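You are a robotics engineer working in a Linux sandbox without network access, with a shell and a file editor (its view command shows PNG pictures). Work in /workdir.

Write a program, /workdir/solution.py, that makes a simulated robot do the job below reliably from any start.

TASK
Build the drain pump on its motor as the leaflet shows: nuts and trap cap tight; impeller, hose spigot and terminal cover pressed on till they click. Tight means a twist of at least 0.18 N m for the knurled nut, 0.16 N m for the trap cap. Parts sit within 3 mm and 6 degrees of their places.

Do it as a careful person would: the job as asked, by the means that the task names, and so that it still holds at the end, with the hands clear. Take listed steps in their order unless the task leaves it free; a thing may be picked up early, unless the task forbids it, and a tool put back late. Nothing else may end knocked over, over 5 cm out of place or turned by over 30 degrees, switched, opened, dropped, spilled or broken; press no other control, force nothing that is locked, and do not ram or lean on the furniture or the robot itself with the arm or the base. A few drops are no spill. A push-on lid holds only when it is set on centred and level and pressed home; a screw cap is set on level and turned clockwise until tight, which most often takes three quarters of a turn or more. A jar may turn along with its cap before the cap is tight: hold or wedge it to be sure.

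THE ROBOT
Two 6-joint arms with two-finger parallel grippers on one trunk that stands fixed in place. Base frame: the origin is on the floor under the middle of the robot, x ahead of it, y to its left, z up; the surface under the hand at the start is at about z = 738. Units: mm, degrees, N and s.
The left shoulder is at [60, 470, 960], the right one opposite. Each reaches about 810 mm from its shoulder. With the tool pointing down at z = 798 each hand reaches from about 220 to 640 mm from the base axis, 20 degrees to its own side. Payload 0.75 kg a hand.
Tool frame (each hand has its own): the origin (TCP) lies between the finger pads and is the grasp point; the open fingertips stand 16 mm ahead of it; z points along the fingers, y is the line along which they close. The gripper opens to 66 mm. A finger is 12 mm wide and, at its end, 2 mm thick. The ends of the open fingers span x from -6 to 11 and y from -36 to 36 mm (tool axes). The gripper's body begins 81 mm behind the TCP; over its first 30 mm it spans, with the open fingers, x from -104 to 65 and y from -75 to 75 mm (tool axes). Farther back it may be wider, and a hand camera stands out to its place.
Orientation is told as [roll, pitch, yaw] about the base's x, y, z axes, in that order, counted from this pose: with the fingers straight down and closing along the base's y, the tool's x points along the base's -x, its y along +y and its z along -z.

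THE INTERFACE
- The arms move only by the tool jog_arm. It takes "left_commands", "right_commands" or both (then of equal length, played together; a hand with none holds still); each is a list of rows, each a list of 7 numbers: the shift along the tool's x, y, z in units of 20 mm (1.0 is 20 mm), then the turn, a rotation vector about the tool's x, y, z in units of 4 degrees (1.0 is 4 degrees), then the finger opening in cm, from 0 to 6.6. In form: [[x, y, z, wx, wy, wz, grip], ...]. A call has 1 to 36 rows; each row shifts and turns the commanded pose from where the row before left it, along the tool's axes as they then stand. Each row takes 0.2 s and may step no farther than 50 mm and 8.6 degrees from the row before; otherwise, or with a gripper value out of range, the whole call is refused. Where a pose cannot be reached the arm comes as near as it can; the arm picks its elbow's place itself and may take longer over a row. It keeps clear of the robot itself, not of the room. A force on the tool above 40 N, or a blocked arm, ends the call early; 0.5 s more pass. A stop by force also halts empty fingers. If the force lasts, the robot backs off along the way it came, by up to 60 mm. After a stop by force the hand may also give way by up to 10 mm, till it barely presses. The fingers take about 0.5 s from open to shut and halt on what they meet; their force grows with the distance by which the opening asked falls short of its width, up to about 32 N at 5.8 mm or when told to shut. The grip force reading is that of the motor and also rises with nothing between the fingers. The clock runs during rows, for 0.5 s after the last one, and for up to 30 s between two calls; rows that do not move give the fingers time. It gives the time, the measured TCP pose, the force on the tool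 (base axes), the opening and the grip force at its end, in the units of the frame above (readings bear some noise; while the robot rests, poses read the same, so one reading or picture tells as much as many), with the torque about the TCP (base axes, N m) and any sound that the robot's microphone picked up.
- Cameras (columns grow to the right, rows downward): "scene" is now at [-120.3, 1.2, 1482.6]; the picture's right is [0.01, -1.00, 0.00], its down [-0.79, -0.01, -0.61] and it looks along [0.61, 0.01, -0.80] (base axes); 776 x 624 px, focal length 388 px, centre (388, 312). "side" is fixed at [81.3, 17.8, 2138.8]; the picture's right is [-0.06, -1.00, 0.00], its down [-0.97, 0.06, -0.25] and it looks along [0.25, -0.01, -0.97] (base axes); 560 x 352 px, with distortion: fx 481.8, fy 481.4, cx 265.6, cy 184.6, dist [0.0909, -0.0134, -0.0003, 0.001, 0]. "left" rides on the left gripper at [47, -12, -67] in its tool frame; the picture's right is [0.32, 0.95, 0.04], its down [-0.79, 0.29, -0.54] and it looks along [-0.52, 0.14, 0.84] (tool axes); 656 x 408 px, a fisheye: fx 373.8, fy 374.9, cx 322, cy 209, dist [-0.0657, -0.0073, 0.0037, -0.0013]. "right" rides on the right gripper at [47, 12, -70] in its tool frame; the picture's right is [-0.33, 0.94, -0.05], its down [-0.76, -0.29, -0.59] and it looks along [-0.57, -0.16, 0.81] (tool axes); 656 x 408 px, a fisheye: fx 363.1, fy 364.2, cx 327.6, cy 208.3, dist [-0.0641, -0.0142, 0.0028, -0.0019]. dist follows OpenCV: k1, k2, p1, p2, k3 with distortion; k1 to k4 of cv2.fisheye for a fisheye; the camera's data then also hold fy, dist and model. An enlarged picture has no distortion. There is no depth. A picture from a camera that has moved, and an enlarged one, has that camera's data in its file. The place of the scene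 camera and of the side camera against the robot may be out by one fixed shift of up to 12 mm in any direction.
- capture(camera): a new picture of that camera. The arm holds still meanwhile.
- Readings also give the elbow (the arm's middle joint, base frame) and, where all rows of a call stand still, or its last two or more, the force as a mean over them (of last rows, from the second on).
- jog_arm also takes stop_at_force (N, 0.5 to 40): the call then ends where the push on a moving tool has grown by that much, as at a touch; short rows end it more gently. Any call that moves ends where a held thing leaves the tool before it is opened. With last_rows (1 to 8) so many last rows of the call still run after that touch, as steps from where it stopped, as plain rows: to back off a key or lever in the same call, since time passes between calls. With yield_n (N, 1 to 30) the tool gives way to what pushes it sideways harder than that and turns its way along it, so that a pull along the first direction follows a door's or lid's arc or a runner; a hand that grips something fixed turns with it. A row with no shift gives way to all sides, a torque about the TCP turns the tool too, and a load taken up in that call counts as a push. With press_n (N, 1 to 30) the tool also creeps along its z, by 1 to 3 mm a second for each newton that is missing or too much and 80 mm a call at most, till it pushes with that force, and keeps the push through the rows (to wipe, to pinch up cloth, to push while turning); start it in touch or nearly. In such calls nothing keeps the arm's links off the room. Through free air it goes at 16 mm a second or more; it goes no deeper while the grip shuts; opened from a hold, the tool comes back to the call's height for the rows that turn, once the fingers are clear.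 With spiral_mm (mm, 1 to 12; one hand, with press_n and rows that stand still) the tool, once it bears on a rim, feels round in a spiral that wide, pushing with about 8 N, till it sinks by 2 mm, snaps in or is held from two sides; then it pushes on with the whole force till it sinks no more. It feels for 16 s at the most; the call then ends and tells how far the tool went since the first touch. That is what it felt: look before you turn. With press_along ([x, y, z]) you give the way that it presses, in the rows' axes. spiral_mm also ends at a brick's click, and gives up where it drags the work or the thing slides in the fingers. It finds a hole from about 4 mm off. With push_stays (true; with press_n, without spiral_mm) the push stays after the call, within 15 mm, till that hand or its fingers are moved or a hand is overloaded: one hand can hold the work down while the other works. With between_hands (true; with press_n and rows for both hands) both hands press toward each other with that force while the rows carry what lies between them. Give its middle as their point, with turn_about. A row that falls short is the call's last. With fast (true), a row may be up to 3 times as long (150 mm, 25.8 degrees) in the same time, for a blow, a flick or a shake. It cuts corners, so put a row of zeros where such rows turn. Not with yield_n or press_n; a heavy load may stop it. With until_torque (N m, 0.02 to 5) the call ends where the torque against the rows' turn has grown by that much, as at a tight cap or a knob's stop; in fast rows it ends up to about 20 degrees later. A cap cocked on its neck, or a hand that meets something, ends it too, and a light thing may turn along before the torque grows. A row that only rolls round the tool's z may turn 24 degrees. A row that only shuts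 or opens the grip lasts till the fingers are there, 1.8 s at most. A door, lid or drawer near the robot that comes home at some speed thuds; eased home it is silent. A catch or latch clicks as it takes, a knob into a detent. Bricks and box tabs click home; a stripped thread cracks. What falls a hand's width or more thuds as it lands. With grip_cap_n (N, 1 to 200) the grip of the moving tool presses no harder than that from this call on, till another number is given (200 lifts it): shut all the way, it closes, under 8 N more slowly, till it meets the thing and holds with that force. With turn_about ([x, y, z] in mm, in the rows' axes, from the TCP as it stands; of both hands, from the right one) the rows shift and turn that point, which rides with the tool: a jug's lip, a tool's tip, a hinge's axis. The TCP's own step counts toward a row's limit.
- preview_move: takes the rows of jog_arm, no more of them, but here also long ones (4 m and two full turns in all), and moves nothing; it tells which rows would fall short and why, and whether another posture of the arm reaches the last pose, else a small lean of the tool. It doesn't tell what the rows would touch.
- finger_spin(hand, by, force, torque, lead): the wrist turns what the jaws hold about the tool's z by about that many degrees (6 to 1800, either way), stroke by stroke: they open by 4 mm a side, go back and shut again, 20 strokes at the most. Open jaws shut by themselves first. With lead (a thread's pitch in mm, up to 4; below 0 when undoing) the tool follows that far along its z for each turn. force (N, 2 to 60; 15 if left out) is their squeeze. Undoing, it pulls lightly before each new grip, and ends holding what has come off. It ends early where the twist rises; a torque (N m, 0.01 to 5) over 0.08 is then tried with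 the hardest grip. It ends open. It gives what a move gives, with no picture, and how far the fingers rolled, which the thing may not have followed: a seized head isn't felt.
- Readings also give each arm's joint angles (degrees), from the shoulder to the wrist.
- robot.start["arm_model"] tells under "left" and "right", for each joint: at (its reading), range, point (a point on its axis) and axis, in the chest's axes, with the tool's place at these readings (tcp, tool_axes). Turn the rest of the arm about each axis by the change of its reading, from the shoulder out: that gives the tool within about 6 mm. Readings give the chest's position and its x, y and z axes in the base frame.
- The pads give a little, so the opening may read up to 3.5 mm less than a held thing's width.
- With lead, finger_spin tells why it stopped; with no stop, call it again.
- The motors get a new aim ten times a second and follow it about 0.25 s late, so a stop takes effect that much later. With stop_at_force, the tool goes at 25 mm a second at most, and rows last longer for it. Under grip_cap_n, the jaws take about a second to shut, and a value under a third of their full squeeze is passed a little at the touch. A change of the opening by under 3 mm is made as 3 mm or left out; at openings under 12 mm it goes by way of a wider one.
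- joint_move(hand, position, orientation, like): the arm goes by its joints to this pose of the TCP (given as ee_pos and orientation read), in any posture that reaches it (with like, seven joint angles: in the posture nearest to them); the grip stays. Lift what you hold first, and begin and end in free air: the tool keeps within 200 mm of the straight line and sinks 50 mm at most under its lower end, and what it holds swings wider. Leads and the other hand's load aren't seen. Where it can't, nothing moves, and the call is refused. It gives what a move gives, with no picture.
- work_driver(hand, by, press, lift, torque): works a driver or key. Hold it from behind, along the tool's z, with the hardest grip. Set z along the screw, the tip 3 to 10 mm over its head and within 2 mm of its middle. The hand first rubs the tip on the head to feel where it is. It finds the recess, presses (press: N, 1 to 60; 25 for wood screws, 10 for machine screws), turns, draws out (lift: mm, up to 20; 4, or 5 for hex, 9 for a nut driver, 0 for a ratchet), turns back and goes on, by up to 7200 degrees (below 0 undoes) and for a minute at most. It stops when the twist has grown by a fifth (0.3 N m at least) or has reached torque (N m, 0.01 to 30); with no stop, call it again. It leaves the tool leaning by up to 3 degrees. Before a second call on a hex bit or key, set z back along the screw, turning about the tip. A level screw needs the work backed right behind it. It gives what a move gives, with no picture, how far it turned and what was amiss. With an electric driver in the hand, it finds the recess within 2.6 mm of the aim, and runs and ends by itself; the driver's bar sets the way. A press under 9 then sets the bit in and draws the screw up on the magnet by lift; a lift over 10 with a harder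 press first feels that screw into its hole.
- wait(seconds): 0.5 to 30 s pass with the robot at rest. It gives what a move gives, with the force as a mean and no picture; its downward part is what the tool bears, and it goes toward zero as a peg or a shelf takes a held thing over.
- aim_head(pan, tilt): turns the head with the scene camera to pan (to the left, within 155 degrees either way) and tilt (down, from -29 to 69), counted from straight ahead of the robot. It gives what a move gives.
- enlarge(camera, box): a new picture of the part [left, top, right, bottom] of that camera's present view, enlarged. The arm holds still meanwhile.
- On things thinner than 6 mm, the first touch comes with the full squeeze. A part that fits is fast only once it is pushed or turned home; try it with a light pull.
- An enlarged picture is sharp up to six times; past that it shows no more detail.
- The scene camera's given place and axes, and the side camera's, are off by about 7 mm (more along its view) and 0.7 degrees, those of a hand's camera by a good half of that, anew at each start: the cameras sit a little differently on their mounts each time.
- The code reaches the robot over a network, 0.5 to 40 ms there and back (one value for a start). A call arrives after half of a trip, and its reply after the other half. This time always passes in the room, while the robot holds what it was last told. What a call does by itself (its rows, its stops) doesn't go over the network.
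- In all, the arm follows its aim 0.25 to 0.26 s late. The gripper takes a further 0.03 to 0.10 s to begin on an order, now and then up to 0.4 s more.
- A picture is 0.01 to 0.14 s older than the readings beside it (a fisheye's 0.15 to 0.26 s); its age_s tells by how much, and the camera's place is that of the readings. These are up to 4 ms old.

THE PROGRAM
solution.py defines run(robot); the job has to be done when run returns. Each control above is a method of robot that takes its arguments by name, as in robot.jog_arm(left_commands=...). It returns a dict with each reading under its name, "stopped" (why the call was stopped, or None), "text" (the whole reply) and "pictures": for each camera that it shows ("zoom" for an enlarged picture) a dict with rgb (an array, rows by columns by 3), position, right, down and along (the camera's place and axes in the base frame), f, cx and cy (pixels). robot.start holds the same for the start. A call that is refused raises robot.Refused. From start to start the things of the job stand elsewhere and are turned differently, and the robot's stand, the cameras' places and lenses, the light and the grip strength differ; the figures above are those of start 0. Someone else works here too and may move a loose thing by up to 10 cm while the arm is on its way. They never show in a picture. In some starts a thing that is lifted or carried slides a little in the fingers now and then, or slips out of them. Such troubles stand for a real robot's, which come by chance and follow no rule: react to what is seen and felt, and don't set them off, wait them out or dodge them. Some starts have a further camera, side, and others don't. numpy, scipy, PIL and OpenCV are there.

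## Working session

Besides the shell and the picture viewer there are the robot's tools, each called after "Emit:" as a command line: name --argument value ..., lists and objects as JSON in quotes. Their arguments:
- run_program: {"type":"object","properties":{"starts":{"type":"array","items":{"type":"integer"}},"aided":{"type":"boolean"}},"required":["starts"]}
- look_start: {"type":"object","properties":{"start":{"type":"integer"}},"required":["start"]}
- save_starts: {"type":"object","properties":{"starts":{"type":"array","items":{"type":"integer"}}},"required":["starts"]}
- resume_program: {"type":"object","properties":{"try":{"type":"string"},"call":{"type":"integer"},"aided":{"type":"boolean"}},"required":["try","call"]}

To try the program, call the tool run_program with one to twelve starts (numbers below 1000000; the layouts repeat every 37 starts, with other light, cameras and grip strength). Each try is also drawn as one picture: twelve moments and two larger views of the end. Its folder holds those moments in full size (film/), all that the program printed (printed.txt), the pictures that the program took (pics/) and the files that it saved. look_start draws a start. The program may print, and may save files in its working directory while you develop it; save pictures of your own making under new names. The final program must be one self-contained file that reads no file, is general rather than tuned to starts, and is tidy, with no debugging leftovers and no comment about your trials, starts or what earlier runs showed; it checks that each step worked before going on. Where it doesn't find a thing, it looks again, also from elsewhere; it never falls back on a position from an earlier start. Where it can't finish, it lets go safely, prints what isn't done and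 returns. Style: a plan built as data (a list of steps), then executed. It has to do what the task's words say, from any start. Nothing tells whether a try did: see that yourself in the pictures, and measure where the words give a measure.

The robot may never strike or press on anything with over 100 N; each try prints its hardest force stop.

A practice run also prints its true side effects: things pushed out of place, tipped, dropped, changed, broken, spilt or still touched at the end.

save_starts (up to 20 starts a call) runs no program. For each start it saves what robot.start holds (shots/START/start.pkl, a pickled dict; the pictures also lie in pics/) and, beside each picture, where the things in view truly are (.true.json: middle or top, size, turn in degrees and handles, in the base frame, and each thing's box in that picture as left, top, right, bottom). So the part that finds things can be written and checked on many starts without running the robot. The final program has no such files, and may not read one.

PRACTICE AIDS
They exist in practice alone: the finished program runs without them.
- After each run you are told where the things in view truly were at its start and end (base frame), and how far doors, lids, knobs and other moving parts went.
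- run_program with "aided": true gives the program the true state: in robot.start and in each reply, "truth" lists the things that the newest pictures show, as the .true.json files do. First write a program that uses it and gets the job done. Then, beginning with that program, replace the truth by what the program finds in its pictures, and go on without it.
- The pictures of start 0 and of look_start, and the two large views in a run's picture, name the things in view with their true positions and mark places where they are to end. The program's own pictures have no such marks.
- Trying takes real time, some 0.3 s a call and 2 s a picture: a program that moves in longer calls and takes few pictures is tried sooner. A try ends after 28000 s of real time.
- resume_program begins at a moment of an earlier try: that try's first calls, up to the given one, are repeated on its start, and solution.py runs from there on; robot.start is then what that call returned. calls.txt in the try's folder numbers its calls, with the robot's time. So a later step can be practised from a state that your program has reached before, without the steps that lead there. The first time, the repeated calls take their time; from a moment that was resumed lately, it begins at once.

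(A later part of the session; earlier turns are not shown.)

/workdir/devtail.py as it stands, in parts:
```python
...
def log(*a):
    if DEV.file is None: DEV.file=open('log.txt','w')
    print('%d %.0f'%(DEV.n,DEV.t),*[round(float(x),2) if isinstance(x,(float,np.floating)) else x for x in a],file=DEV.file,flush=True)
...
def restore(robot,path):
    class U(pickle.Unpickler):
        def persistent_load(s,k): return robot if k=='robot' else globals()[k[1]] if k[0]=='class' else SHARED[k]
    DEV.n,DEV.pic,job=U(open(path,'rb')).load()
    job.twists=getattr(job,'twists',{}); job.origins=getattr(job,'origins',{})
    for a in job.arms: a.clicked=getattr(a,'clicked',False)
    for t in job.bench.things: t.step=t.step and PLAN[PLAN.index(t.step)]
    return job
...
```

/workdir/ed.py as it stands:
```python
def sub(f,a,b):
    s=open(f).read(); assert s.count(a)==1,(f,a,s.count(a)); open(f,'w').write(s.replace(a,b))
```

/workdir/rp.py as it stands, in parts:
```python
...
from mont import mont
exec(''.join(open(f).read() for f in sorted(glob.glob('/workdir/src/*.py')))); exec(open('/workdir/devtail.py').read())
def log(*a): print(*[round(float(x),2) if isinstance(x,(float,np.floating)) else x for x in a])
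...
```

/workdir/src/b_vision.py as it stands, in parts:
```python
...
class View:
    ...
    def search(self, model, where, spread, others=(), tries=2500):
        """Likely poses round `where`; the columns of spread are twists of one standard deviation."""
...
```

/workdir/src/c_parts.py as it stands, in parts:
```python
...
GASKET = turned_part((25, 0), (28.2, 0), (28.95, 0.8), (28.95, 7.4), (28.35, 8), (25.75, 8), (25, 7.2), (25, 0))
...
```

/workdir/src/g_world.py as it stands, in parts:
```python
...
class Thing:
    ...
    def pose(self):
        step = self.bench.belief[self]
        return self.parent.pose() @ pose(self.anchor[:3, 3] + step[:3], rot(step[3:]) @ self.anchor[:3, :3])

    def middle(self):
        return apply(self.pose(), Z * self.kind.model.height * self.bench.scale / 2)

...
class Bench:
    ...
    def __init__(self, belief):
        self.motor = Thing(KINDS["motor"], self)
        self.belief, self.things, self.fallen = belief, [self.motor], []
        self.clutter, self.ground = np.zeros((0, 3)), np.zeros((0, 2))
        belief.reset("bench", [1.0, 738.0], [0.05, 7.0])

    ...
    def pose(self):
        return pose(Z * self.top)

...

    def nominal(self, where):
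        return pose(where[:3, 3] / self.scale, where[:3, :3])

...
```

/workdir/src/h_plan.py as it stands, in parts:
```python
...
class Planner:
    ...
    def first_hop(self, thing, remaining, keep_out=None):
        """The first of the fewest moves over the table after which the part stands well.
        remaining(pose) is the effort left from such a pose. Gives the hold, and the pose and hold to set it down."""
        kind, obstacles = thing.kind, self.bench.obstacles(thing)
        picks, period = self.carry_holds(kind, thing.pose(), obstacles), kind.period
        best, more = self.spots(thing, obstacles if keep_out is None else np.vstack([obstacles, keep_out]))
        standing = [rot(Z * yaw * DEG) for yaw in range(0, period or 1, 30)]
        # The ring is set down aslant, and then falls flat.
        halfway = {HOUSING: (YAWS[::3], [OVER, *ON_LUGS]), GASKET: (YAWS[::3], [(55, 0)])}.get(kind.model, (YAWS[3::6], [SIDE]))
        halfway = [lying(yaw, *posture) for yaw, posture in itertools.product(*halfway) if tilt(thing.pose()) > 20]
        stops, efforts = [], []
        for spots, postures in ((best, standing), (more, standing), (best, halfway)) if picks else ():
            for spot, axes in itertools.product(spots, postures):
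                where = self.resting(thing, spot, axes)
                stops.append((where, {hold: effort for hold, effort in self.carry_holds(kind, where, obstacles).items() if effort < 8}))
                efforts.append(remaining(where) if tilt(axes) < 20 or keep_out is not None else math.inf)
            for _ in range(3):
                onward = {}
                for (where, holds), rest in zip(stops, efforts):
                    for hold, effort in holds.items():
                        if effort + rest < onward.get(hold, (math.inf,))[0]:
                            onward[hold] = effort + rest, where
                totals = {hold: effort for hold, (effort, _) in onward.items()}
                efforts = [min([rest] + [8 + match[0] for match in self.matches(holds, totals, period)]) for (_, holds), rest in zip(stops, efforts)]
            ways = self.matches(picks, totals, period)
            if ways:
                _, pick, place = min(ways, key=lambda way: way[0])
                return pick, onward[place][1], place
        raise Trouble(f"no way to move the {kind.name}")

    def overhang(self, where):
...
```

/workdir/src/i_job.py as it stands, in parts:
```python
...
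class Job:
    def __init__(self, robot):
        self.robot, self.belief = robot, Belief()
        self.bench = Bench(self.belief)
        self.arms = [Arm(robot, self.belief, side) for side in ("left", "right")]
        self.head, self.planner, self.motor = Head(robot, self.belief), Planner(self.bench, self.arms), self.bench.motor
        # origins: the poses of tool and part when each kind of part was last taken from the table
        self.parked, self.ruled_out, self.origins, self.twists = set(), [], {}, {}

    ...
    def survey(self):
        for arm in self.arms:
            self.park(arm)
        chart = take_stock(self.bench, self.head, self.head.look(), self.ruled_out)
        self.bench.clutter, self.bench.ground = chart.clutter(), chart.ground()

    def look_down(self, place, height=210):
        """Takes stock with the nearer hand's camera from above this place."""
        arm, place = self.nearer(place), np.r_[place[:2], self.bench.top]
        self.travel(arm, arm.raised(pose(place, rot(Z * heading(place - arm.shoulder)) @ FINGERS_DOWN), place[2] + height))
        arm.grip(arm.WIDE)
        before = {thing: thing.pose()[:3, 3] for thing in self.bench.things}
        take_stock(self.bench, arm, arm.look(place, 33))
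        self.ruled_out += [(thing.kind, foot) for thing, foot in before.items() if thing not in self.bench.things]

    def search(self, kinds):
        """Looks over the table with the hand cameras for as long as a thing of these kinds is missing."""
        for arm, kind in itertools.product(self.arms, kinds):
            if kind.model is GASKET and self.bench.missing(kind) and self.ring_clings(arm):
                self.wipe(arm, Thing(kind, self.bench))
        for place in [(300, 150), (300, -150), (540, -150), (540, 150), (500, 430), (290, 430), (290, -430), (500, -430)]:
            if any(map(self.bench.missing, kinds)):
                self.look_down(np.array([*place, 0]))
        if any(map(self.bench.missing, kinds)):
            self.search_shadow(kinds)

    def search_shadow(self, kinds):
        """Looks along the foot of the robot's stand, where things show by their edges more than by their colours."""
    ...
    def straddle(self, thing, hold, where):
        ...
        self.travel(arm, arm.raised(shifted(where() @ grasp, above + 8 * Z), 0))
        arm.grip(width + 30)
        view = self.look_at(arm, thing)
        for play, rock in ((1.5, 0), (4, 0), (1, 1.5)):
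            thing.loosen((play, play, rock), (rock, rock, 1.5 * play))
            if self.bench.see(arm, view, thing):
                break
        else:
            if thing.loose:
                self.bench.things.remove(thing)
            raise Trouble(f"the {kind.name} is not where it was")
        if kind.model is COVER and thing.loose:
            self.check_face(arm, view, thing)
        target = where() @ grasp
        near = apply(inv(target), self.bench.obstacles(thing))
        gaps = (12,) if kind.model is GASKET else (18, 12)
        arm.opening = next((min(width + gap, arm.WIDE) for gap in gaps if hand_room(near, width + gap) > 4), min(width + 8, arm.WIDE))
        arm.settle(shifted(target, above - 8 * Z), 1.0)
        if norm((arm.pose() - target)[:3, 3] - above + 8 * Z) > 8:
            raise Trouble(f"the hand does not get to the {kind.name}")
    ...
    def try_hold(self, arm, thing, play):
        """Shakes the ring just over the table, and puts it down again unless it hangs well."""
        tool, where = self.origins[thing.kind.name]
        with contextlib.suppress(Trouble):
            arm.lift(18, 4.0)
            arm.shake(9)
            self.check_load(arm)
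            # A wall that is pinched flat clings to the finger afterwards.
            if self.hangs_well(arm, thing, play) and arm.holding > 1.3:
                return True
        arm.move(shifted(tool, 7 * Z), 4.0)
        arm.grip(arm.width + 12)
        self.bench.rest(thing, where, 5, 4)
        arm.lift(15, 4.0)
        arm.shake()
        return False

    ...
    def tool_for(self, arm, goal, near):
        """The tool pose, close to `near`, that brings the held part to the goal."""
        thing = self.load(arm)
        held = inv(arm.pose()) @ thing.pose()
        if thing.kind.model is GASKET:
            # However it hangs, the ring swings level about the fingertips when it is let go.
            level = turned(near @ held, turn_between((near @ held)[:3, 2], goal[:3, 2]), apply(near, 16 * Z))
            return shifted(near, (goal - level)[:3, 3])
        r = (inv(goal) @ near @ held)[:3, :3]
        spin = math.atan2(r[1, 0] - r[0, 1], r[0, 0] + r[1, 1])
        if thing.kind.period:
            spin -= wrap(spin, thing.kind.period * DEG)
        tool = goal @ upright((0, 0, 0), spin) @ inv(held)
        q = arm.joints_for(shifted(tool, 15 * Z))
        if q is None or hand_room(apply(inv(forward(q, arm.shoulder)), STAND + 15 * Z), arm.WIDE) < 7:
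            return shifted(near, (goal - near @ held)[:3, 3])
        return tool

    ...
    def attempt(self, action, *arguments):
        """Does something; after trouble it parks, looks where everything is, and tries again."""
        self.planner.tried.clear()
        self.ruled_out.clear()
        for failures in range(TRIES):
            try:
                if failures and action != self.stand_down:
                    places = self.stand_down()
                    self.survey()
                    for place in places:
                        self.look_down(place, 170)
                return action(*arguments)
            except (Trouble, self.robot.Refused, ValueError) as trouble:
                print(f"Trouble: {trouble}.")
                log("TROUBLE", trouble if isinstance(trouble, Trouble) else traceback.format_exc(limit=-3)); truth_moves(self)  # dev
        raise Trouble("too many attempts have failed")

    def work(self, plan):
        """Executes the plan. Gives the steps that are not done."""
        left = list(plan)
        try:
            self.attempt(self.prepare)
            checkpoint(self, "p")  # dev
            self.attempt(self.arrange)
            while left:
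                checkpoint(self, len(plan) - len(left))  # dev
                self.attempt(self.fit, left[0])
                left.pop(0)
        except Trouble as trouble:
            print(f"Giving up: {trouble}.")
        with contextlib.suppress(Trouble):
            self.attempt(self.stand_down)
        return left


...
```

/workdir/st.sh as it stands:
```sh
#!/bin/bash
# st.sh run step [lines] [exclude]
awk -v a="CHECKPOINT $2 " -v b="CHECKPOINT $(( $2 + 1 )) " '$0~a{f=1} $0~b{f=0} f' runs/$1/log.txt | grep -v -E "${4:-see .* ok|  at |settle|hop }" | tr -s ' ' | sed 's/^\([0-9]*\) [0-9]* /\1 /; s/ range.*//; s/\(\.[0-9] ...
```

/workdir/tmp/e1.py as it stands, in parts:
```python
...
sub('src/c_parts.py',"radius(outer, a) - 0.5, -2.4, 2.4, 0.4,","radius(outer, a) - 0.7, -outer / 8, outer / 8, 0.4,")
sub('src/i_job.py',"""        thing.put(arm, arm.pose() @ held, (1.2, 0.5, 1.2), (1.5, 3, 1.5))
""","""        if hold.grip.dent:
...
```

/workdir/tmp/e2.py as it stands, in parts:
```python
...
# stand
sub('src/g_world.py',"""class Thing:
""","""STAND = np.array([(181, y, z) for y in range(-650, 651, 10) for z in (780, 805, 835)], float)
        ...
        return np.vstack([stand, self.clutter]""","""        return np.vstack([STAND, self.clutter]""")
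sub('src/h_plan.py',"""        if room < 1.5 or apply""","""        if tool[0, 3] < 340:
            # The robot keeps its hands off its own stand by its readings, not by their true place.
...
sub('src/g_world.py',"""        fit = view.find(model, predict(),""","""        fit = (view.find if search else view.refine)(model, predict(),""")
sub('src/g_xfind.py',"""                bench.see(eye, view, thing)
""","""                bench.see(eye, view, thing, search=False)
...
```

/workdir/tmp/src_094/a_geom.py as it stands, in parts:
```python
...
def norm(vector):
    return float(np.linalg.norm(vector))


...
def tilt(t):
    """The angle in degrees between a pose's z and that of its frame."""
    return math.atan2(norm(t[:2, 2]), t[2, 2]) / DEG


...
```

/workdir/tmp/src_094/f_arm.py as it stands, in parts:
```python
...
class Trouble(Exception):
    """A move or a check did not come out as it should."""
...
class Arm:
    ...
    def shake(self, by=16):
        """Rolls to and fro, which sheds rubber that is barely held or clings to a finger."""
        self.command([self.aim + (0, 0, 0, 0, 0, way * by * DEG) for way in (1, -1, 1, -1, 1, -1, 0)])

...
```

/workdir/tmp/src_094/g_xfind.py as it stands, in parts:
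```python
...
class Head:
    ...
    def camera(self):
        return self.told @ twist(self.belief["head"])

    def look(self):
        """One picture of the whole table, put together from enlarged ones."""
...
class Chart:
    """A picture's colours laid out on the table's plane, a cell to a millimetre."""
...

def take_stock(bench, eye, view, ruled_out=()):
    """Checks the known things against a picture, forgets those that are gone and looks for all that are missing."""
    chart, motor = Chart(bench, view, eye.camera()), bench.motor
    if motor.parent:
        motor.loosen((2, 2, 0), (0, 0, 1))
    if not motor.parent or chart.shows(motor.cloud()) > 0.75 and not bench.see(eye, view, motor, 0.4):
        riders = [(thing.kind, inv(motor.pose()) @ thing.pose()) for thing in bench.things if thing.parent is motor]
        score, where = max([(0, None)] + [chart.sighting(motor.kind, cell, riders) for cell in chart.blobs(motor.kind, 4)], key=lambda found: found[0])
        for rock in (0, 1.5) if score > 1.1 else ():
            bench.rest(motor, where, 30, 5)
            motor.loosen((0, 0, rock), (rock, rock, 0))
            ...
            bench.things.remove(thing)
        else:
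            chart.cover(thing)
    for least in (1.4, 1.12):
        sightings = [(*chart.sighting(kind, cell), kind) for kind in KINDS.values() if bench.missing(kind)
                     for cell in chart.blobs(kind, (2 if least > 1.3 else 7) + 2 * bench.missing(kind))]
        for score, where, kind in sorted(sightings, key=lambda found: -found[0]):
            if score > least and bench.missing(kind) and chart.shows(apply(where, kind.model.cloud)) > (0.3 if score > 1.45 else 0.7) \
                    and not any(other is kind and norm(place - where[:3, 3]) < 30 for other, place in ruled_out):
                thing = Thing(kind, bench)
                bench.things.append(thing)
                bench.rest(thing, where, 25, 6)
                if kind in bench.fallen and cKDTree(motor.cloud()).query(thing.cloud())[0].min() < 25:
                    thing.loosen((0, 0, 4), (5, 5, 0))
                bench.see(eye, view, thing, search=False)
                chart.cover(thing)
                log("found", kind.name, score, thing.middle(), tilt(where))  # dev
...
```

Emit:
run_program --starts '[114,115,116,117,118,119,120]'

```text
start 114: the program ran to its end; ended at 1428 s after 1077 calls; force stops 0; side effects: none; picture: runs/101_start114/film.png
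truly, at the start (base frame, mm): pump motor middle [430.0, -120.0, 794.0], turned -14.0 degrees; magnet rotor middle [274.0, 63.0, 767.0], turned -72.0 degrees; shaft seal middle [341.0, -390.0, 741.0]; gasket ring middle [542.0, 294.0, 737.0]; pump housing middle [477.0, 124.0, 774.0], turned -124.0 degrees; check valve middle [267.0, -251.0, 747.0], turned 22.0 degrees; coin strainer middle [545.0, -429.0, 755.0], turned 48.0 degrees; impeller middle [626.0, -284.0, 745.0], turned 90.0 degrees; knurled nut middle [290.0, 251.0, 742.0], turned -4.0 degrees; knurled nut middle [402.0, 395.0, 742.0], turned 14.0 degrees; knurled nut middle [261.0, -416.0, 742.0], turned -173.0 degrees; hose spigot middle [395.0, -429.0, 751.0], turned 76.0 degrees; trap cap middle [489.0, -326.0, 749.0], turned -98.0 degrees; terminal cover middle [333.0, -325.0, 744.0], turned -19.0 degrees; rotor block middle [353.0, 186.0, 744.0], turned -115.0 degrees
truly, at the end (base frame, mm): pump motor middle [400.0, -143.0, 794.0], turned -7.0 degrees; magnet rotor middle [402.0, -130.0, 784.0], turned -51.0 degrees; shaft seal middle [403.0, -128.0, 794.0]; gasket ring middle [402.0, -130.0, 794.0]; pump housing middle [409.0, -117.0, 831.0], turned -7.0 degrees; check valve middle [462.0, -106.0, 845.0], turned 36.0 degrees; coin strainer middle [401.0, -130.0, 863.0], turned 100.0 degrees; impeller middle [402.0, -130.0, 819.0], turned 125.0 degrees; knurled nut middle [449.0, -172.0, 850.0], turned -141.0 degrees; knurled nut middle [346.0, -159.0, 850.0], turned -109.0 degrees; knurled nut middle [410.0, -66.0, 850.0], turned 131.0 degrees; hose spigot middle [463.0, -107.0, 859.0], turned 133.0 degrees; trap cap middle [401.0, -130.0, 874.0], turned -28.0 degrees; terminal cover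 middle [393.0, -205.0, 793.0], turned -7.0 degrees
Tightened: knurled nut 0.30 N m, knurled nut 0.28 N m, knurled nut 0.46 N m, trap cap 0.25 N m
The pump is built.

start 115: the program ran to its end; ended at 1574 s after 1135 calls; force stops 0; side effects: none; picture: runs/101_start115/film.png
truly, at the start (base frame, mm): pump motor middle [415.0, 23.0, 790.0], turned -109.0 degrees; magnet rotor middle [285.0, 290.0, 765.0], turned 141.0 degrees; shaft seal middle [418.0, 421.0, 740.0]; gasket ring middle [306.0, 370.0, 737.0]; pump housing middle [507.0, 201.0, 770.0], turned 134.0 degrees; check valve middle [403.0, -171.0, 746.0], turned 7.0 degrees; coin strainer middle [439.0, -333.0, 753.0], turned 174.0 degrees; impeller middle [246.0, -410.0, 744.0], turned 88.0 degrees; knurled nut middle [558.0, -93.0, 741.0], turned 8.0 degrees; knurled nut middle [403.0, -130.0, 741.0], turned -134.0 degrees; knurled nut middle [261.0, -64.0, 741.0], turned 26.0 degrees; hose spigot middle [312.0, -171.0, 749.0], turned 126.0 degrees; trap cap middle [340.0, -365.0, 747.0], turned -89.0 degrees; terminal cover middle [625.0, 315.0, 743.0], turned 73.0 degrees; rotor block middle [359.0, 214.0, 743.0], turned -128.0 degrees
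truly, at the end (base frame, mm): pump motor middle [356.0, -85.0, 790.0], turned -121.0 degrees; magnet rotor middle [366.0, -91.0, 780.0], turned 169.0 degrees; shaft seal middle [367.0, -92.0, 790.0]; gasket ring middle [366.0, -91.0, 790.0]; pump housing middle [375.0, -103.0, 823.0], turned -121.0 degrees; check valve middle [364.0, -152.0, 836.0], turned 8.0 degrees; coin strainer middle [368.0, -92.0, 853.0], turned -111.0 degrees; impeller middle [366.0, -91.0, 813.0], turned -166.0 degrees; knurled nut middle [362.0, -32.0, 841.0], turned 41.0 degrees; knurled nut middle [313.0, -115.0, 841.0], turned -113.0 degrees; knurled nut middle [417.0, -121.0, 841.0], turned 114.0 degrees; hose spigot middle [364.0, -152.0, 849.0], turned 58.0 degrees; trap cap middle [367.0, -91.0, 863.0], turned 99.0 degrees; terminal cover middle [306.0, -55.0, 788.0], turned 60.0 degrees; rotor block middle [359.0, 214.0, 743.0], turned -128.0 degrees
Trouble: the gasket ring has slipped in the fingers.
Tightened: knurled nut 0.29 N m, knurled nut 0.29 N m, knurled nut 0.28 N m, trap cap 0.26 N m
The pump is built.

start 116: the program ran to its end; ended at 1367 s after 1002 calls; force stops 0; side effects: none; picture: runs/101_start116/film.png
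truly, at the start (base frame, mm): pump motor middle [405.0, 19.0, 799.0], turned -175.0 degrees; magnet rotor middle [410.0, 352.0, 772.0], turned -111.0 degrees; shaft seal middle [464.0, 457.0, 747.0]; gasket ring middle [580.0, 373.0, 743.0]; pump housing middle [527.0, 228.0, 778.0], turned 99.0 degrees; check valve middle [353.0, -153.0, 753.0], turned -19.0 degrees; coin strainer middle [583.0, 60.0, 760.0], turned 76.0 degrees; impeller middle [400.0, 264.0, 751.0], turned -174.0 degrees; knurled nut middle [409.0, -311.0, 747.0], turned -40.0 degrees; knurled nut middle [332.0, -286.0, 747.0], turned -165.0 degrees; knurled nut middle [555.0, -202.0, 747.0], turned -127.0 degrees; hose spigot middle [485.0, -200.0, 756.0], turned -147.0 degrees; trap cap middle [275.0, -384.0, 754.0], turned -155.0 degrees; terminal cover middle [539.0, -74.0, 750.0], turned -31.0 degrees; rotor block middle [347.0, 204.0, 750.0], turned -94.0 degrees
truly, at the end (base frame, mm): pump motor middle [340.0, -93.0, 799.0], turned 169.0 degrees; magnet rotor middle [337.0, -105.0, 789.0], turned 145.0 degrees; shaft seal middle [339.0, -104.0, 799.0]; gasket ring middle [339.0, -104.0, 799.0]; pump housing middle [330.0, -117.0, 834.0], turned 169.0 degrees; check valve middle [277.0, -124.0, 848.0], turned 27.0 degrees; coin strainer middle [338.0, -105.0, 865.0], turned 50.0 degrees; impeller middle [337.0, -105.0, 823.0], turned -146.0 degrees; knurled nut middle [325.0, -166.0, 853.0], turned 157.0 degrees; knurled nut middle [394.0, -80.0, 853.0], turned -58.0 degrees; knurled nut middle [294.0, -61.0, 853.0], turned 165.0 degrees; hose spigot middle [277.0, -123.0, 861.0], turned -51.0 degrees; trap cap middle [338.0, -105.0, 876.0], turned -44.0 degrees; terminal cover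 middle [352.0, -32.0, 797.0], turned 169.0 degrees; rotor block middle [347.0, 204.0, 750.0], turned -94.0 degrees
Trouble: the check valve is not where it was.
Tightened: knurled nut 0.37 N m, knurled nut 0.44 N m, knurled nut 0.29 N m, trap cap 0.24 N m
The pump is built.

start 117: the program ran to its end; ended at 1578 s after 1117 calls; force stops 0; side effects: none; picture: runs/101_start117/film.png
truly, at the start (base frame, mm): pump motor middle [382.0, 10.0, 803.0], turned 169.0 degrees; magnet rotor middle [521.0, -95.0, 778.0], turned -30.0 degrees; shaft seal middle [447.0, -246.0, 754.0]; gasket ring middle [615.0, 354.0, 751.0]; pump housing middle [463.0, 221.0, 784.0], turned -46.0 degrees; check valve middle [351.0, -327.0, 760.0], turned 54.0 degrees; coin strainer middle [499.0, -30.0, 767.0], turned -5.0 degrees; impeller middle [505.0, 449.0, 758.0], turned 161.0 degrees; knurled nut middle [566.0, -322.0, 755.0], turned -19.0 degrees; knurled nut middle [259.0, -291.0, 755.0], turned -43.0 degrees; knurled nut middle [280.0, -192.0, 755.0], turned 178.0 degrees; hose spigot middle [285.0, -402.0, 763.0], turned 70.0 degrees; trap cap middle [422.0, 403.0, 761.0], turned -127.0 degrees; terminal cover middle [359.0, -261.0, 757.0], turned 92.0 degrees; rotor block middle [322.0, 194.0, 776.0], turned 83.0 degrees; leaflet middle [748.0, -19.0, 890.0], turned -104.0 degrees
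truly, at the end (base frame, mm): pump motor middle [340.0, -73.0, 803.0], turned 179.0 degrees; magnet rotor middle [340.0, -86.0, 794.0], turned 25.0 degrees; shaft seal middle [339.0, -85.0, 803.0]; gasket ring middle [340.0, -84.0, 804.0]; pump housing middle [335.0, -97.0, 837.0], turned 179.0 degrees; check valve middle [287.0, -113.0, 850.0], turned 14.0 degrees; coin strainer middle [340.0, -86.0, 866.0], turned -21.0 degrees; impeller middle [340.0, -86.0, 826.0], turned 44.0 degrees; knurled nut middle [339.0, -144.0, 855.0], turned 55.0 degrees; knurled nut middle [292.0, -51.0, 855.0], turned 173.0 degrees; knurled nut middle [389.0, -53.0, 855.0], turned 165.0 degrees; hose spigot middle [287.0, -113.0, 863.0], turned 174.0 degrees; trap cap middle [341.0, -85.0, 877.0], turned -148.0 degrees; terminal cover middle [341.0, -15.0, 802.0], turned 0.0 degrees; rotor block middle [320.0, 194.0, 776.0], turned 83.0 degrees
Trouble: the impeller is not where it was.
Trouble: the left arm was stopped in row 4 (left hand): the held thing left the tool; the commanded pose is now the measured one.
Tightened: knurled nut 0.32 N m, knurled nut 0.26 N m, knurled nut 0.28 N m, trap cap 0.26 N m
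The pump is built.

start 118: the program ran to its end; ended at 1465 s after 1042 calls; force stops 0; side effects: none; picture: runs/101_start118/film.png
truly, at the start (base frame, mm): pump motor middle [490.0, 81.0, 796.0], turned -74.0 degrees; magnet rotor middle [287.0, 134.0, 771.0], turned -116.0 degrees; shaft seal middle [458.0, 471.0, 747.0]; gasket ring middle [341.0, 351.0, 743.0]; pump housing middle [558.0, 288.0, 777.0], turned 93.0 degrees; check valve middle [504.0, -279.0, 752.0], turned -107.0 degrees; coin strainer middle [486.0, -394.0, 759.0], turned 131.0 degrees; impeller middle [355.0, 462.0, 750.0], turned 141.0 degrees; knurled nut middle [299.0, -12.0, 747.0], turned -173.0 degrees; knurled nut middle [325.0, -143.0, 747.0], turned -36.0 degrees; knurled nut middle [361.0, -471.0, 747.0], turned 124.0 degrees; hose spigot middle [399.0, -138.0, 756.0], turned -19.0 degrees; trap cap middle [237.0, -373.0, 754.0], turned -104.0 degrees; terminal cover middle [562.0, -141.0, 749.0], turned 163.0 degrees; rotor block middle [334.0, 247.0, 749.0], turned -50.0 degrees
truly, at the end (base frame, mm): pump motor middle [407.0, 124.0, 796.0], turned -45.0 degrees; magnet rotor middle [416.0, 133.0, 787.0], turned -146.0 degrees; shaft seal middle [418.0, 133.0, 797.0]; gasket ring middle [416.0, 133.0, 797.0]; pump housing middle [431.0, 138.0, 831.0], turned -45.0 degrees; check valve middle [476.0, 115.0, 844.0], turned -161.0 degrees; coin strainer middle [418.0, 133.0, 861.0], turned 87.0 degrees; impeller middle [416.0, 133.0, 820.0], turned 90.0 degrees; knurled nut middle [459.0, 175.0, 849.0], turned 164.0 degrees; knurled nut middle [426.0, 74.0, 849.0], turned 24.0 degrees; knurled nut middle [358.0, 144.0, 849.0], turned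 -110.0 degrees; hose spigot middle [476.0, 115.0, 857.0], turned -49.0 degrees; trap cap middle [417.0, 133.0, 871.0], turned 175.0 degrees; terminal cover middle [365.0, 83.0, 795.0], turned 134.0 degrees; rotor block middle [334.0, 247.0, 749.0], turned -50.0 degrees
Tightened: knurled nut 0.27 N m, knurled nut 0.30 N m, knurled nut 0.26 N m, trap cap 0.26 N m
The pump is built.

start 119: the program ran to its end; ended at 608 s after 378 calls; force stops 0; side effects: none; picture: runs/101_start119/film.png
truly, at the start (base frame, mm): pump motor middle [454.0, -77.0, 800.0], turned 14.0 degrees; magnet rotor middle [326.0, 16.0, 777.0], turned -54.0 degrees; shaft seal middle [312.0, -24.0, 754.0]; gasket ring middle [610.0, 303.0, 751.0]; pump housing middle [476.0, 107.0, 782.0], turned -115.0 degrees; check valve middle [232.0, -267.0, 759.0], turned -57.0 degrees; coin strainer middle [618.0, -354.0, 766.0], turned 12.0 degrees; impeller middle [324.0, 423.0, 757.0], turned 105.0 degrees; knurled nut middle [344.0, -293.0, 754.0], turned -7.0 degrees; knurled nut middle [475.0, -410.0, 754.0], turned -30.0 degrees; knurled nut middle [392.0, -519.0, 754.0], turned 166.0 degrees; hose spigot middle [302.0, -383.0, 762.0], turned -90.0 degrees; trap cap middle [471.0, -254.0, 760.0], turned -1.0 degrees; terminal cover middle [575.0, -193.0, 756.0], turned 65.0 degrees; rotor block middle [368.0, 159.0, 756.0], turned -136.0 degrees
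truly, at the end (base frame, mm): pump motor middle [419.0, -140.0, 800.0], turned 44.0 degrees; magnet rotor middle [411.0, -132.0, 792.0], turned -83.0 degrees; shaft seal middle [410.0, -130.0, 800.0]; gasket ring middle [335.0, 32.0, 771.0]; pump housing middle [476.0, 107.0, 782.0], turned -115.0 degrees; check valve middle [232.0, -267.0, 759.0], turned -57.0 degrees; coin strainer middle [618.0, -354.0, 766.0], turned 12.0 degrees; impeller middle [411.0, -132.0, 823.0], turned 89.0 degrees; knurled nut middle [344.0, -293.0, 754.0], turned -7.0 degrees; knurled nut middle [475.0, -410.0, 754.0], turned -30.0 degrees; knurled nut middle [392.0, -519.0, 754.0], turned 166.0 degrees; hose spigot middle [302.0, -383.0, 762.0], turned -90.0 degrees; trap cap middle [471.0, -254.0, 760.0], turned -1.0 degrees; terminal cover middle [575.0, -193.0, 756.0], turned 65.0 degrees
Trouble: the gasket ring has slipped in the fingers.
Trouble: no way to move the gasket ring.
Trouble: no way to move the gasket ring.
Trouble: no way to move the gasket ring.
Trouble: no way to move the gasket ring.
Trouble: no way to move the gasket ring.
Trouble: no way to move the gasket ring.
Giving up: too many attempts have failed.
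Tightened: nothing
Not fitted: gasket ring, housing, knurled nut, knurled nut, knurled nut, check valve, hose spigot, coin strainer, trap cap, terminal cover

start 120: the program ran to its end; ended at 1708 s after 1196 calls; force stops 0; side effects: none; picture: runs/101_start120/film.png
truly, at the start (base frame, mm): pump motor middle [426.0, -40.0, 789.0], turned -93.0 degrees; magnet rotor middle [396.0, 230.0, 765.0], turned -138.0 degrees; shaft seal middle [296.0, 420.0, 742.0]; gasket ring middle [435.0, 402.0, 739.0]; pump housing middle [490.0, 173.0, 771.0], turned -7.0 degrees; check valve middle [310.0, 19.0, 747.0], turned -77.0 degrees; coin strainer middle [315.0, -353.0, 754.0], turned -161.0 degrees; impeller middle [317.0, -415.0, 745.0], turned -141.0 degrees; knurled nut middle [558.0, -189.0, 743.0], turned 113.0 degrees; knurled nut middle [367.0, 260.0, 743.0], turned -93.0 degrees; knurled nut middle [550.0, -328.0, 743.0], turned -21.0 degrees; hose spigot middle [490.0, -397.0, 751.0], turned 49.0 degrees; trap cap middle [464.0, -197.0, 749.0], turned -131.0 degrees; terminal cover middle [378.0, -201.0, 744.0], turned 60.0 degrees; rotor block middle [355.0, 155.0, 744.0], turned -55.0 degrees
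truly, at the end (base frame, mm): pump motor middle [380.0, -118.0, 789.0], turned -108.0 degrees; magnet rotor middle [391.0, -122.0, 780.0], turned -126.0 degrees; shaft seal middle [391.0, -123.0, 789.0]; gasket ring middle [392.0, -122.0, 790.0]; pump housing middle [401.0, -130.0, 821.0], turned -108.0 degrees; check valve middle [401.0, -179.0, 834.0], turned -148.0 degrees; coin strainer middle [392.0, -121.0, 850.0], turned -86.0 degrees; impeller middle [391.0, -122.0, 811.0], turned -153.0 degrees; knurled nut middle [346.0, -155.0, 838.0], turned 167.0 degrees; knurled nut middle [375.0, -67.0, 838.0], turned -63.0 degrees; knurled nut middle [445.0, -139.0, 838.0], turned 113.0 degrees; hose spigot middle [401.0, -179.0, 846.0], turned -19.0 degrees; trap cap middle [392.0, -121.0, 860.0], turned 33.0 degrees; terminal cover middle [327.0, -100.0, 788.0], turned 73.0 degrees
Trouble: the trap cap is not where it was.
Trouble: no way to move the impeller.
Trouble: no way to move the impeller.
Trouble: no way to move the impeller.
Trouble: no way to move the impeller.
Trouble: no way to move the impeller.
Tightened: knurled nut 0.28 N m, knurled nut 0.26 N m, knurled nut 0.28 N m, trap cap 0.26 N m
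The pump is built.
```

```bash
cd /workdir && ./st.sh 101_start119 3 70 'see [0-9]+ [^g].* ok|  at |settle|yellow|down' | cut -c1-150
```

```text
204 CHECKPOINT 3 call 204
204 hop gasket ring [610.5 298.6 748.3] [318. 24. 744.2] [0. 0. 1.] (0, 345, Grip(height=7, width=4, ahead=3, dent=1.8, cant=0, as
204 take gasket ring left 0 30 (7, 4, 3, 1.8, 0, 27, 0)
210 see 34 gasket ring ok 0.7 463 [-0.8 0.9 -0.4 -0.1 -0.2 -0. ]
217 width 2.4 3.7 0.9
221 see 35 gasket ring ok 0.7 328 [ 2.3 1.7 -4.2 6.3 -1.3 0. ]
221 held [ 1.9 -23.6 19.4] [ 1.4 -6.1 -56.9]
221 hangs [-1.7 1.8 3.0]
225 taken 0 0.86
228 see 36 gasket ring ok 0.7 344 [ 0.3 0.1 -2. -0.6 -3.8 0.1]
228 held [ 1.9 -23.4 20.2] [ 4.4 -5.8 -56.8]
234 take gasket ring right 0 75 (7, 4, 3, 1.8, 0, 27, 0)
240 see 37 gasket ring ok 0.7 454 [-0.2 0.7 2.1 -2.2 -0.3 0. ]
247 width 2.3 3.7 0.9
251 see 38 gasket ring ok 0.7 327 [ 1.7 -1.9 -3.8 -3. -2.5 0. ]
251 held [ 2.3 23.4 19.5] [ 2.3 2.9 -57.1]
251 hangs [-1.2 0.4 2.7]
255 see 39 gasket ring NO 0.2 421 [ -0.1 2.6 -14.3 -0.1 -11.6 -0. ]
255 see 39 gasket ring ok 0.4 493 [-7.8 -1.6 -3.9 -7.7 2.8 0.1]
255 held [ 9.1 22.1 23.7] [ -0.4 9.0 -56.5]
255 hangs [ 5.6 -0.8 6.9]
255 TROUBLE the gasket ring has slipped in the fingers
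273 see 40 gasket ring NO 0.2 217 [17. 6.9 0.1 -0.4 1.1 -0. ]
273 see 40 gasket ring ok 0.7 204 [-2.1 -0. 0.9 0.5 1.4 0. ]
273 found gasket ring 1.4 [330.2 28.4 771.4] 90.0
278 TROUBLE no way to move the gasket ring
292 see 42 gasket ring ok 0.7 204 [-2. -0.6 1.1 0. 1.4 0. ]
297 TROUBLE no way to move the gasket ring
311 see 44 gasket ring ok 0.7 204 [-2. -0.6 1. -0. 1.4 0. ]
316 TROUBLE no way to move the gasket ring
330 see 46 gasket ring ok 0.7 204 [-2. -0.6 1. -0. 1.3 -0. ]
335 TROUBLE no way to move the gasket ring
349 see 48 gasket ring ok 0.7 204 [-2. -0.6 1. 0. 1.3 -0. ]
354 TROUBLE no way to move the gasket ring
368 see 50 gasket ring ok 0.7 204 [-1.9 -0.5 1. -0.1 1.3 0. ]
373 TROUBLE no way to move the gasket ring
```

```bash
cd /workdir && grep -E "impeller|TROUBLE|CHECKPOINT [0-3p] " runs/101_start120/log.txt | tr -s ' ' | sed 's/Grip(.*//; s/ range.*//' | cut -c1-150 | head -50
```

```text
71 131 see 16 impeller ok 0.56 79 [-0. 0.9 -0.8 -0.2 -0.2 0.5]
71 131 found impeller 1.14 [ 720.09 -125.33 749.25] 90.0
77 143 CHECKPOINT p call 77
102 182 TROUBLE the trap cap is not where it was
115 192 see 21 impeller NO 0.27 49 [-0.1 -0.8 -2.5 2.3 -0.8 -1.1]
160 273 CHECKPOINT 0 call 160
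190 327 CHECKPOINT 1 call 190
245 412 CHECKPOINT 2 call 245
261 439 see 41 impeller ok 0.58 79 [ 0. 0.6 0.8 -0.3 -0.5 0.3]
261 439 found impeller 1.15 [ 718.29 -124.86 749.59] 90.0
261 439 TROUBLE no way to move the impeller
274 451 see 42 impeller NO 0.27 49 [-0.2 -0.7 -2.1 2.2 -0.8 -1.1]
279 464 see 43 impeller ok 0.47 78 [-0.2 9.4 0.2 -0. -0.7 -0. ]
279 464 found impeller 1.18 [ 710.38 -126.01 749.51] 90.0
279 464 TROUBLE no way to move the impeller
292 477 see 44 impeller NO 0.25 49 [-0.3 -1.5 -0.3 2.8 -1.2 -0.4]
297 490 see 45 impeller ok 0.42 53 [ 0.5 -0.1 0. -0.4 -0.2 -0. ]
297 490 found impeller 1.16 [ 718.36 -124.94 749.51] 90.0
297 490 TROUBLE no way to move the impeller
310 502 see 46 impeller NO 0.27 49 [-0.1 -0.4 -2.1 3.3 -0.8 -1. ]
331 543 see 50 impeller ok 0.45 78 [ 0.3 8.1 -0.4 -0.1 -0.4 -0.2]
331 543 found impeller 1.13 [ 710.37 -125.95 749.44] 90.0
331 543 TROUBLE no way to move the impeller
344 555 see 51 impeller NO 0.24 49 [-0.2 -1.3 -0.5 2.4 -1. -0.6]
349 568 see 52 impeller ok 0.51 62 [ 0.4 -0.3 -0.2 -0.1 -0.1 -0.1]
349 568 found impeller 1.17 [ 718.55 -125.03 749.36] 90.0
349 568 TROUBLE no way to move the impeller
362 581 see 53 impeller NO 0.27 49 [-0. -0.2 -2.1 3.1 -0.7 -1. ]
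403 657 see 61 impeller ok 0.7 108 [ 0.5 -0.9 2. -1.4 -1.2 -0.1]
403 657 found impeller 1.29 [ 316.88 -416.76 743.72] 0.0
403 657 take impeller right 0 90 (19.5, 16, 3.0, 0, 0, 0, 0)
407 664 see 62 impeller ok 0.74 531 [-0.5 0.1 1.3 -0.2 0.2 0.1]
414 675 see 63 impeller ok 0.69 170 [ 0. -0.8 1. -0.5 0. 0.8]
417 678 see 64 impeller ok 0.67 170 [ 0. -0. 0.2 0. -0.1 -0. ]
429 692 see 65 impeller ok 0.8 292 [-0.2 0. 0.2 -0.3 -0.1 0.3]
433 697 see 66 impeller ok 0.76 314 [ 0.1 0.3 -0.6 0.3 0.2 0. ]
433 697 CHECKPOINT 3 call 433
497 796 see 74 impeller ok 0.82 222 [-0. -0.4 0.2 0.1 -0.1 0.1]
501 801 see 75 impeller ok 0.75 341 [-0.6 0.1 -0.1 0. 0.2 15.2]
```

```bash
cd /workdir && cat > t36.py <<'E'
import re,glob,collections,numpy as np
S=collections.defaultdict(list)
for f in sorted(glob.glob('runs/*/log.txt')):
    r=f.split('/')[1]
    if int(r[:3]) not in (80,83,86,87,94,101): continue
    rng=0
    for l in open(f):
        m=re.search(r' see \d+ .* Bench (\d+)$',l)
        if m: rng=int(m[1])
        m=re.search(r'^(\d+) \d+ found (.*) (\d\.\d+) \[(.*)\] (\S+)',l)
        if m:
            cam='scene' if rng>600 else 'hand'; s=float(m[3]); S[m[2],cam].append(s)
            if s<1.3 and m[2]!='rotor block': print(r,m[1],cam,m[2],s,np.array(m[4].split(),float).round(),m[5])
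for k in sorted(S): print(k,len(S[k]),np.percentile(S[k],[0,10,50]).round(2))
E
python t36.py
```

```text
087_start131 91 hand terminal cover 1.23 [ 200. -357.  756.] 0.0
087_start96 11 scene magnet rotor 1.26 [417. 445. 769.] 0.0
094_start113 11 scene impeller 1.15 [ 351. -450.  751.] 0.0
101_start120 71 hand impeller 1.14 [ 720. -125.  749.] 90.0
101_start120 261 hand impeller 1.15 [ 718. -125.  750.] 90.0
101_start120 279 hand impeller 1.18 [ 710. -126.  750.] 90.0
101_start120 297 hand impeller 1.16 [ 718. -125.  750.] 90.0
101_start120 331 hand impeller 1.13 [ 710. -126.  749.] 90.0
101_start120 349 hand impeller 1.17 [ 719. -125.  749.] 90.0
101_start120 403 hand impeller 1.29 [ 317. -417.  744.] 0.0
('check valve', 'scene') 42 [1.46 1.52 1.59]
('coin strainer', 'scene') 42 [1.57 1.59 1.66]
('gasket ring', 'scene') 44 [1.45 1.63 1.81]
('hose spigot', 'hand') 3 [1.53 1.54 1.56]
('hose spigot', 'scene') 39 [1.38 1.53 1.65]
('housing', 'scene') 45 [1.35 1.44 1.51]
('impeller', 'hand') 7 [1.13 1.14 1.16]
('impeller', 'scene') 45 [1.15 1.33 1.53]
('knurled nut', 'scene') 125 [1.63 1.69 1.74]
('magnet rotor', 'scene') 39 [1.26 1.47 1.54]
('rotor block', 'hand') 18 [1.34 1.36 1.38]
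('rotor block', 'scene') 41 [1.23 1.31 1.37]
('shaft seal', 'hand') 2 [1.6  1.61 1.64]
('shaft seal', 'scene') 39 [1.58 1.62 1.7 ]
('terminal cover', 'hand') 12 [1.23 1.53 1.58]
('terminal cover', 'scene') 38 [1.37 1.53 1.65]
('trap cap', 'scene') 44 [1.6  1.74 1.78]
```

```bash
cd /workdir && grep -E "rotor block NO|found rotor block" runs/08[0367]*/log.txt runs/094*/log.txt runs/101*/log.txt | tr -s ' ' | sed 's/\[.*range//; s/runs.//; s/.log.txt//' | awk -F: '{c[$1]++; l[$1]=l[$1] "\n   " $2} END{for(k in c) if(c[k]>1) print k l[k]}' | cut -c1-100 | head -70
```

```text
087_start58
   11 6 found rotor block 1.4 [376.12 121.99 746.84] 0.0
   519 846 see 70 rotor block NO 0.86 146  1.54 Bench 301
   519 846 see 70 rotor block NO 0.87 146  1.53 Bench 301
   519 846 found rotor block 1.42 [369.05 118.4 739.79] 0.0
   677 1125 see 88 rotor block NO 0.85 147  1.39 Bench 300
   677 1125 found rotor block 1.41 [369.38 118.77 739.08] 0.0
083_start23
   11 6 found rotor block 1.39 [362.33 312.84 747.48] 0.0
   61 107 see 14 rotor block NO 0.92 123  0.92 Bench 290
   61 107 see 14 rotor block NO 0.91 123  0.78 Bench 290
   61 107 found rotor block 1.38 [360.02 317.15 754.84] 0.0
   76 120 see 16 rotor block NO 0.91 123  0.54 Bench 291
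   76 120 see 16 rotor block NO 0.91 123  0.5 Bench 292
   76 120 found rotor block 1.37 [361.98 316.15 754.57] 0.0
   91 133 see 18 rotor block NO 0.91 129  0.62 Bench 288
   91 133 see 18 rotor block NO 0.91 129  0.6 Bench 288
   91 133 found rotor block 1.38 [361.91 316.23 754.42] 0.0
094_start100
   11 6 found rotor block 1.41 [259.85 318.65 746.9 ] 0.0
   371 551 see 56 rotor block NO 0.89 140  0.98 Bench 291
   371 551 see 56 rotor block NO 0.89 140  0.82 Bench 292
   371 551 found rotor block 1.45 [257.82 313.45 752.57] 0.0
   479 693 see 71 rotor block NO 0.88 140  0.97 Bench 292
   479 693 see 71 rotor block NO 0.89 140  0.95 Bench 292
   479 693 found rotor block 1.44 [257.8 313.47 753.57] 0.0
   911 1267 see 131 rotor block NO 0.87 138  0.89 Bench 291
   911 1267 found rotor block 1.46 [257.5 312.87 753.91] 0.0
101_start114
   11 6 found rotor block 1.41 [345.07 179.68 749.53] 0.0
   61 107 see 14 rotor block NO 0.88 123  0.12 Bench 266
   61 107 see 14 rotor block NO 0.88 123  0.07 Bench 266
   61 107 found rotor block 1.37 [353.33 188.04 743.8 ] 0.0
   76 121 see 16 rotor block NO 0.88 123  0.12 Bench 268
   76 121 see 16 rotor block NO 0.88 123  0.24 Bench 267
   76 121 found rotor block 1.45 [354.29 187.25 744.08] 0.0
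   91 135 see 18 rotor block NO 0.86 123  0.1 Bench 267
   91 135 see 18 rotor block NO 0.86 123  0.1 Bench 267
   91 135 found rotor block 1.36 [354.27 187.15 744.25] 0.0
101_start115
   11 6 found rotor block 1.38 [363.87 212.36 747.08] 0.0
   61 113 see 14 rotor block NO 0.91 129  0.53 Bench 297
   61 113 see 14 rotor block NO 0.91 129  0.6 Bench 297
   61 113 found rotor block 1.39 [358.24 215.69 742.76] 0.0
   76 128 see 16 rotor block NO 0.91 129  0.57 Bench 297
   76 128 see 16 rotor block NO 0.91 129  0.59 Bench 297
   76 128 found rotor block 1.38 [358.29 215.74 742.82] 0.0
   91 142 see 18 rotor block NO 0.91 129  0.52 Bench 297
   91 142 found rotor block 1.36 [358.96 215.09 742.25] 0.0
094_start113
   11 6 found rotor block 1.44 [340.83 209.34 750.34] 0.0
   61 106 see 14 rotor block NO 0.93 129  0.33 Bench 267
   61 106 see 14 rotor block NO 0.93 129  0.42 Bench 267
   61 106 found rotor block 1.38 [334.97 214.84 751.71] 0.0
   76 119 see 16 rotor block NO 0.93 134  0.47 Bench 268
   76 119 see 16 rotor block NO 0.93 134  0.46 Bench 268
   76 119 found rotor block 1.41 [334.97 214.92 751.37] 0.0
   91 132 see 18 rotor block NO 0.92 129  0.29 Bench 270
   91 132 see 18 rotor block NO 0.92 129  0.25 Bench 270
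   91 132 found rotor block 1.4 [334.97 214.74 751.18] 0.0
086_start60
   11 6 found rotor block 1.34 [361.99 327.1 746.74] 0.0
   61 104 see 14 rotor block NO 0.82 154  0.42 Bench 285
   61 104 found rotor block 1.34 [360.75 321.92 753.51] 0.0
```

```bash
cd /workdir && python - <<'E'
from ed import sub
sub('src/g_world.py','''        self.belief, self.things, self.fallen = belief, [self.motor], []
''','''        self.belief, self.things, self.fallen, self.forgotten = belief, [self.motor], [], []
''')
sub('src/g_world.py','''    def nominal(self, where):
''','''    def forget(self, thing, near_by=False):
        self.things.remove(thing)
        self.forgotten.append((thing.kind, thing.pose()[:3, 3], near_by))

    def disbelieves(self, kind, where, score, near_by):
        """Whether a sighting is too weak, or made from too far, to bring back a thing that was forgotten there."""
        return any(other is kind and norm(place - where[:3, 3]) < 30 and (score < 1.25 or was_near > near_by)
                   for other, place, was_near in self.forgotten)

    def nominal(self, where):
''')
sub('src/g_xfind.py','def take_stock(bench, eye, view, ruled_out=()):','def take_stock(bench, eye, view):')
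sub('src/g_xfind.py','chart, motor = Chart(bench, view, eye.camera()), bench.motor','chart, motor, near_by = Chart(bench, view, eye.camera()), bench.motor, isinstance(eye, Arm)')
sub('src/g_xfind.py','            bench.things.remove(thing)\n','            bench.forget(thing, near_by)\n')
sub('src/g_xfind.py','and not any(other is kind and norm(place - where[:3, 3]) < 30 for other, place in ruled_out):','and not bench.disbelieves(kind, where, score, near_by):')
sub('src/i_job.py','self.parked, self.ruled_out, self.origins, self.twists = set(), [], {}, {}','self.parked, self.origins, self.twists = set(), {}, {}')
sub('src/i_job.py','self.head.look(), self.ruled_out)','self.head.look())')
sub('src/i_job.py','''        before = {thing: thing.pose()[:3, 3] for thing in self.bench.things}
        take_stock(self.bench, arm, arm.look(place, 33))
        self.ruled_out += [(thing.kind, foot) for thing, foot in before.items() if thing not in self.bench.things]
''','''        take_stock(self.bench, arm, arm.look(place, 33))
''')
sub('src/i_job.py','''            self.search_shadow(kinds)

''','''            self.bench.forgotten.clear()
            self.search_shadow(kinds)

''')
sub('src/i_job.py','        self.ruled_out.clear()\n','        self.bench.forgotten.clear()\n')
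sub('src/i_job.py','''            if thing.loose:
                self.bench.things.remove(thing)
''','''            if thing.loose:
                self.bench.forget(thing)
''')
sub('src/h_plan.py','''        raise Trouble(f"no way to move the {kind.name}")
''','''        if thing.loose:
            self.bench.forget(thing)
        raise Trouble(f"no way to move the {kind.name}")
''')
sub('src/h_plan.py','''                efforts.append(remaining(where) if tilt(axes) < 20 or keep_out is not None else math.inf)
''','''                efforts.append(remaining(where) if tilt(axes) < 20 or keep_out is not None else 30 if kind.model is GASKET else math.inf)
''')
sub('src/i_job.py','''        if thing.kind.model is GASKET:
            arm.shake()

''','''        if thing.kind.model is GASKET:
            arm.shake()
            if tilt(goal) > 20:
                self.look_down(thing.middle(), 170)

''')
sub('src/i_job.py','''            self.attempt(self.arrange)
''','''            with contextlib.suppress(Trouble):
                self.attempt(self.arrange)
''')
sub('devtail.py',"job.origins=getattr(job,'origins',{})\n","job.origins=getattr(job,'origins',{}); job.bench.forgotten=[]\n")
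E
grep -n "ruled_out" src/*.py; python build.py all devtail.py "run=guarded(resumed('/workdir/runs/101_startK/cp/3.pkl', 3, 4))"
```

```text
import ok 2350 lines
```

Emit:
resume_program --try "101_start119" --call 204

```text
start 119: the program ran to its end; ended at 517 s after 117 calls; force stops 0; side effects: none; picture: runs/102_start119/film.png
truly, at the start (base frame, mm): pump motor middle [454.0, -77.0, 800.0], turned 14.0 degrees; magnet rotor middle [326.0, 16.0, 777.0], turned -54.0 degrees; shaft seal middle [312.0, -24.0, 754.0]; gasket ring middle [610.0, 303.0, 751.0]; pump housing middle [476.0, 107.0, 782.0], turned -115.0 degrees; check valve middle [232.0, -267.0, 759.0], turned -57.0 degrees; coin strainer middle [618.0, -354.0, 766.0], turned 12.0 degrees; impeller middle [324.0, 423.0, 757.0], turned 105.0 degrees; knurled nut middle [344.0, -293.0, 754.0], turned -7.0 degrees; knurled nut middle [475.0, -410.0, 754.0], turned -30.0 degrees; knurled nut middle [392.0, -519.0, 754.0], turned 166.0 degrees; hose spigot middle [302.0, -383.0, 762.0], turned -90.0 degrees; trap cap middle [471.0, -254.0, 760.0], turned -1.0 degrees; terminal cover middle [575.0, -193.0, 756.0], turned 65.0 degrees; rotor block middle [368.0, 159.0, 756.0], turned -136.0 degrees
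truly, at the end (base frame, mm): pump motor middle [419.0, -140.0, 800.0], turned 44.0 degrees; magnet rotor middle [411.0, -132.0, 792.0], turned -77.0 degrees; shaft seal middle [410.0, -130.0, 800.0]; gasket ring middle [411.0, -132.0, 801.0]; pump housing middle [476.0, 107.0, 782.0], turned -115.0 degrees; check valve middle [232.0, -267.0, 759.0], turned -57.0 degrees; coin strainer middle [618.0, -354.0, 766.0], turned 12.0 degrees; impeller middle [411.0, -132.0, 823.0], turned 95.0 degrees; knurled nut middle [344.0, -293.0, 754.0], turned -7.0 degrees; knurled nut middle [475.0, -410.0, 754.0], turned -30.0 degrees; knurled nut middle [392.0, -519.0, 754.0], turned 166.0 degrees; hose spigot middle [302.0, -383.0, 762.0], turned -90.0 degrees; trap cap middle [471.0, -254.0, 760.0], turned -1.0 degrees; terminal cover middle [575.0, -193.0, 756.0], turned 65.0 degrees
Trouble: the gasket ring is not in the hand as it was.
Trouble: the right arm was stopped in row 2 (right hand): the held thing left the tool; the commanded pose is now the measured one.
Trouble: the right arm was stopped in row 2 (right hand): the held thing left the tool; the commanded pose is now the measured one.
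```

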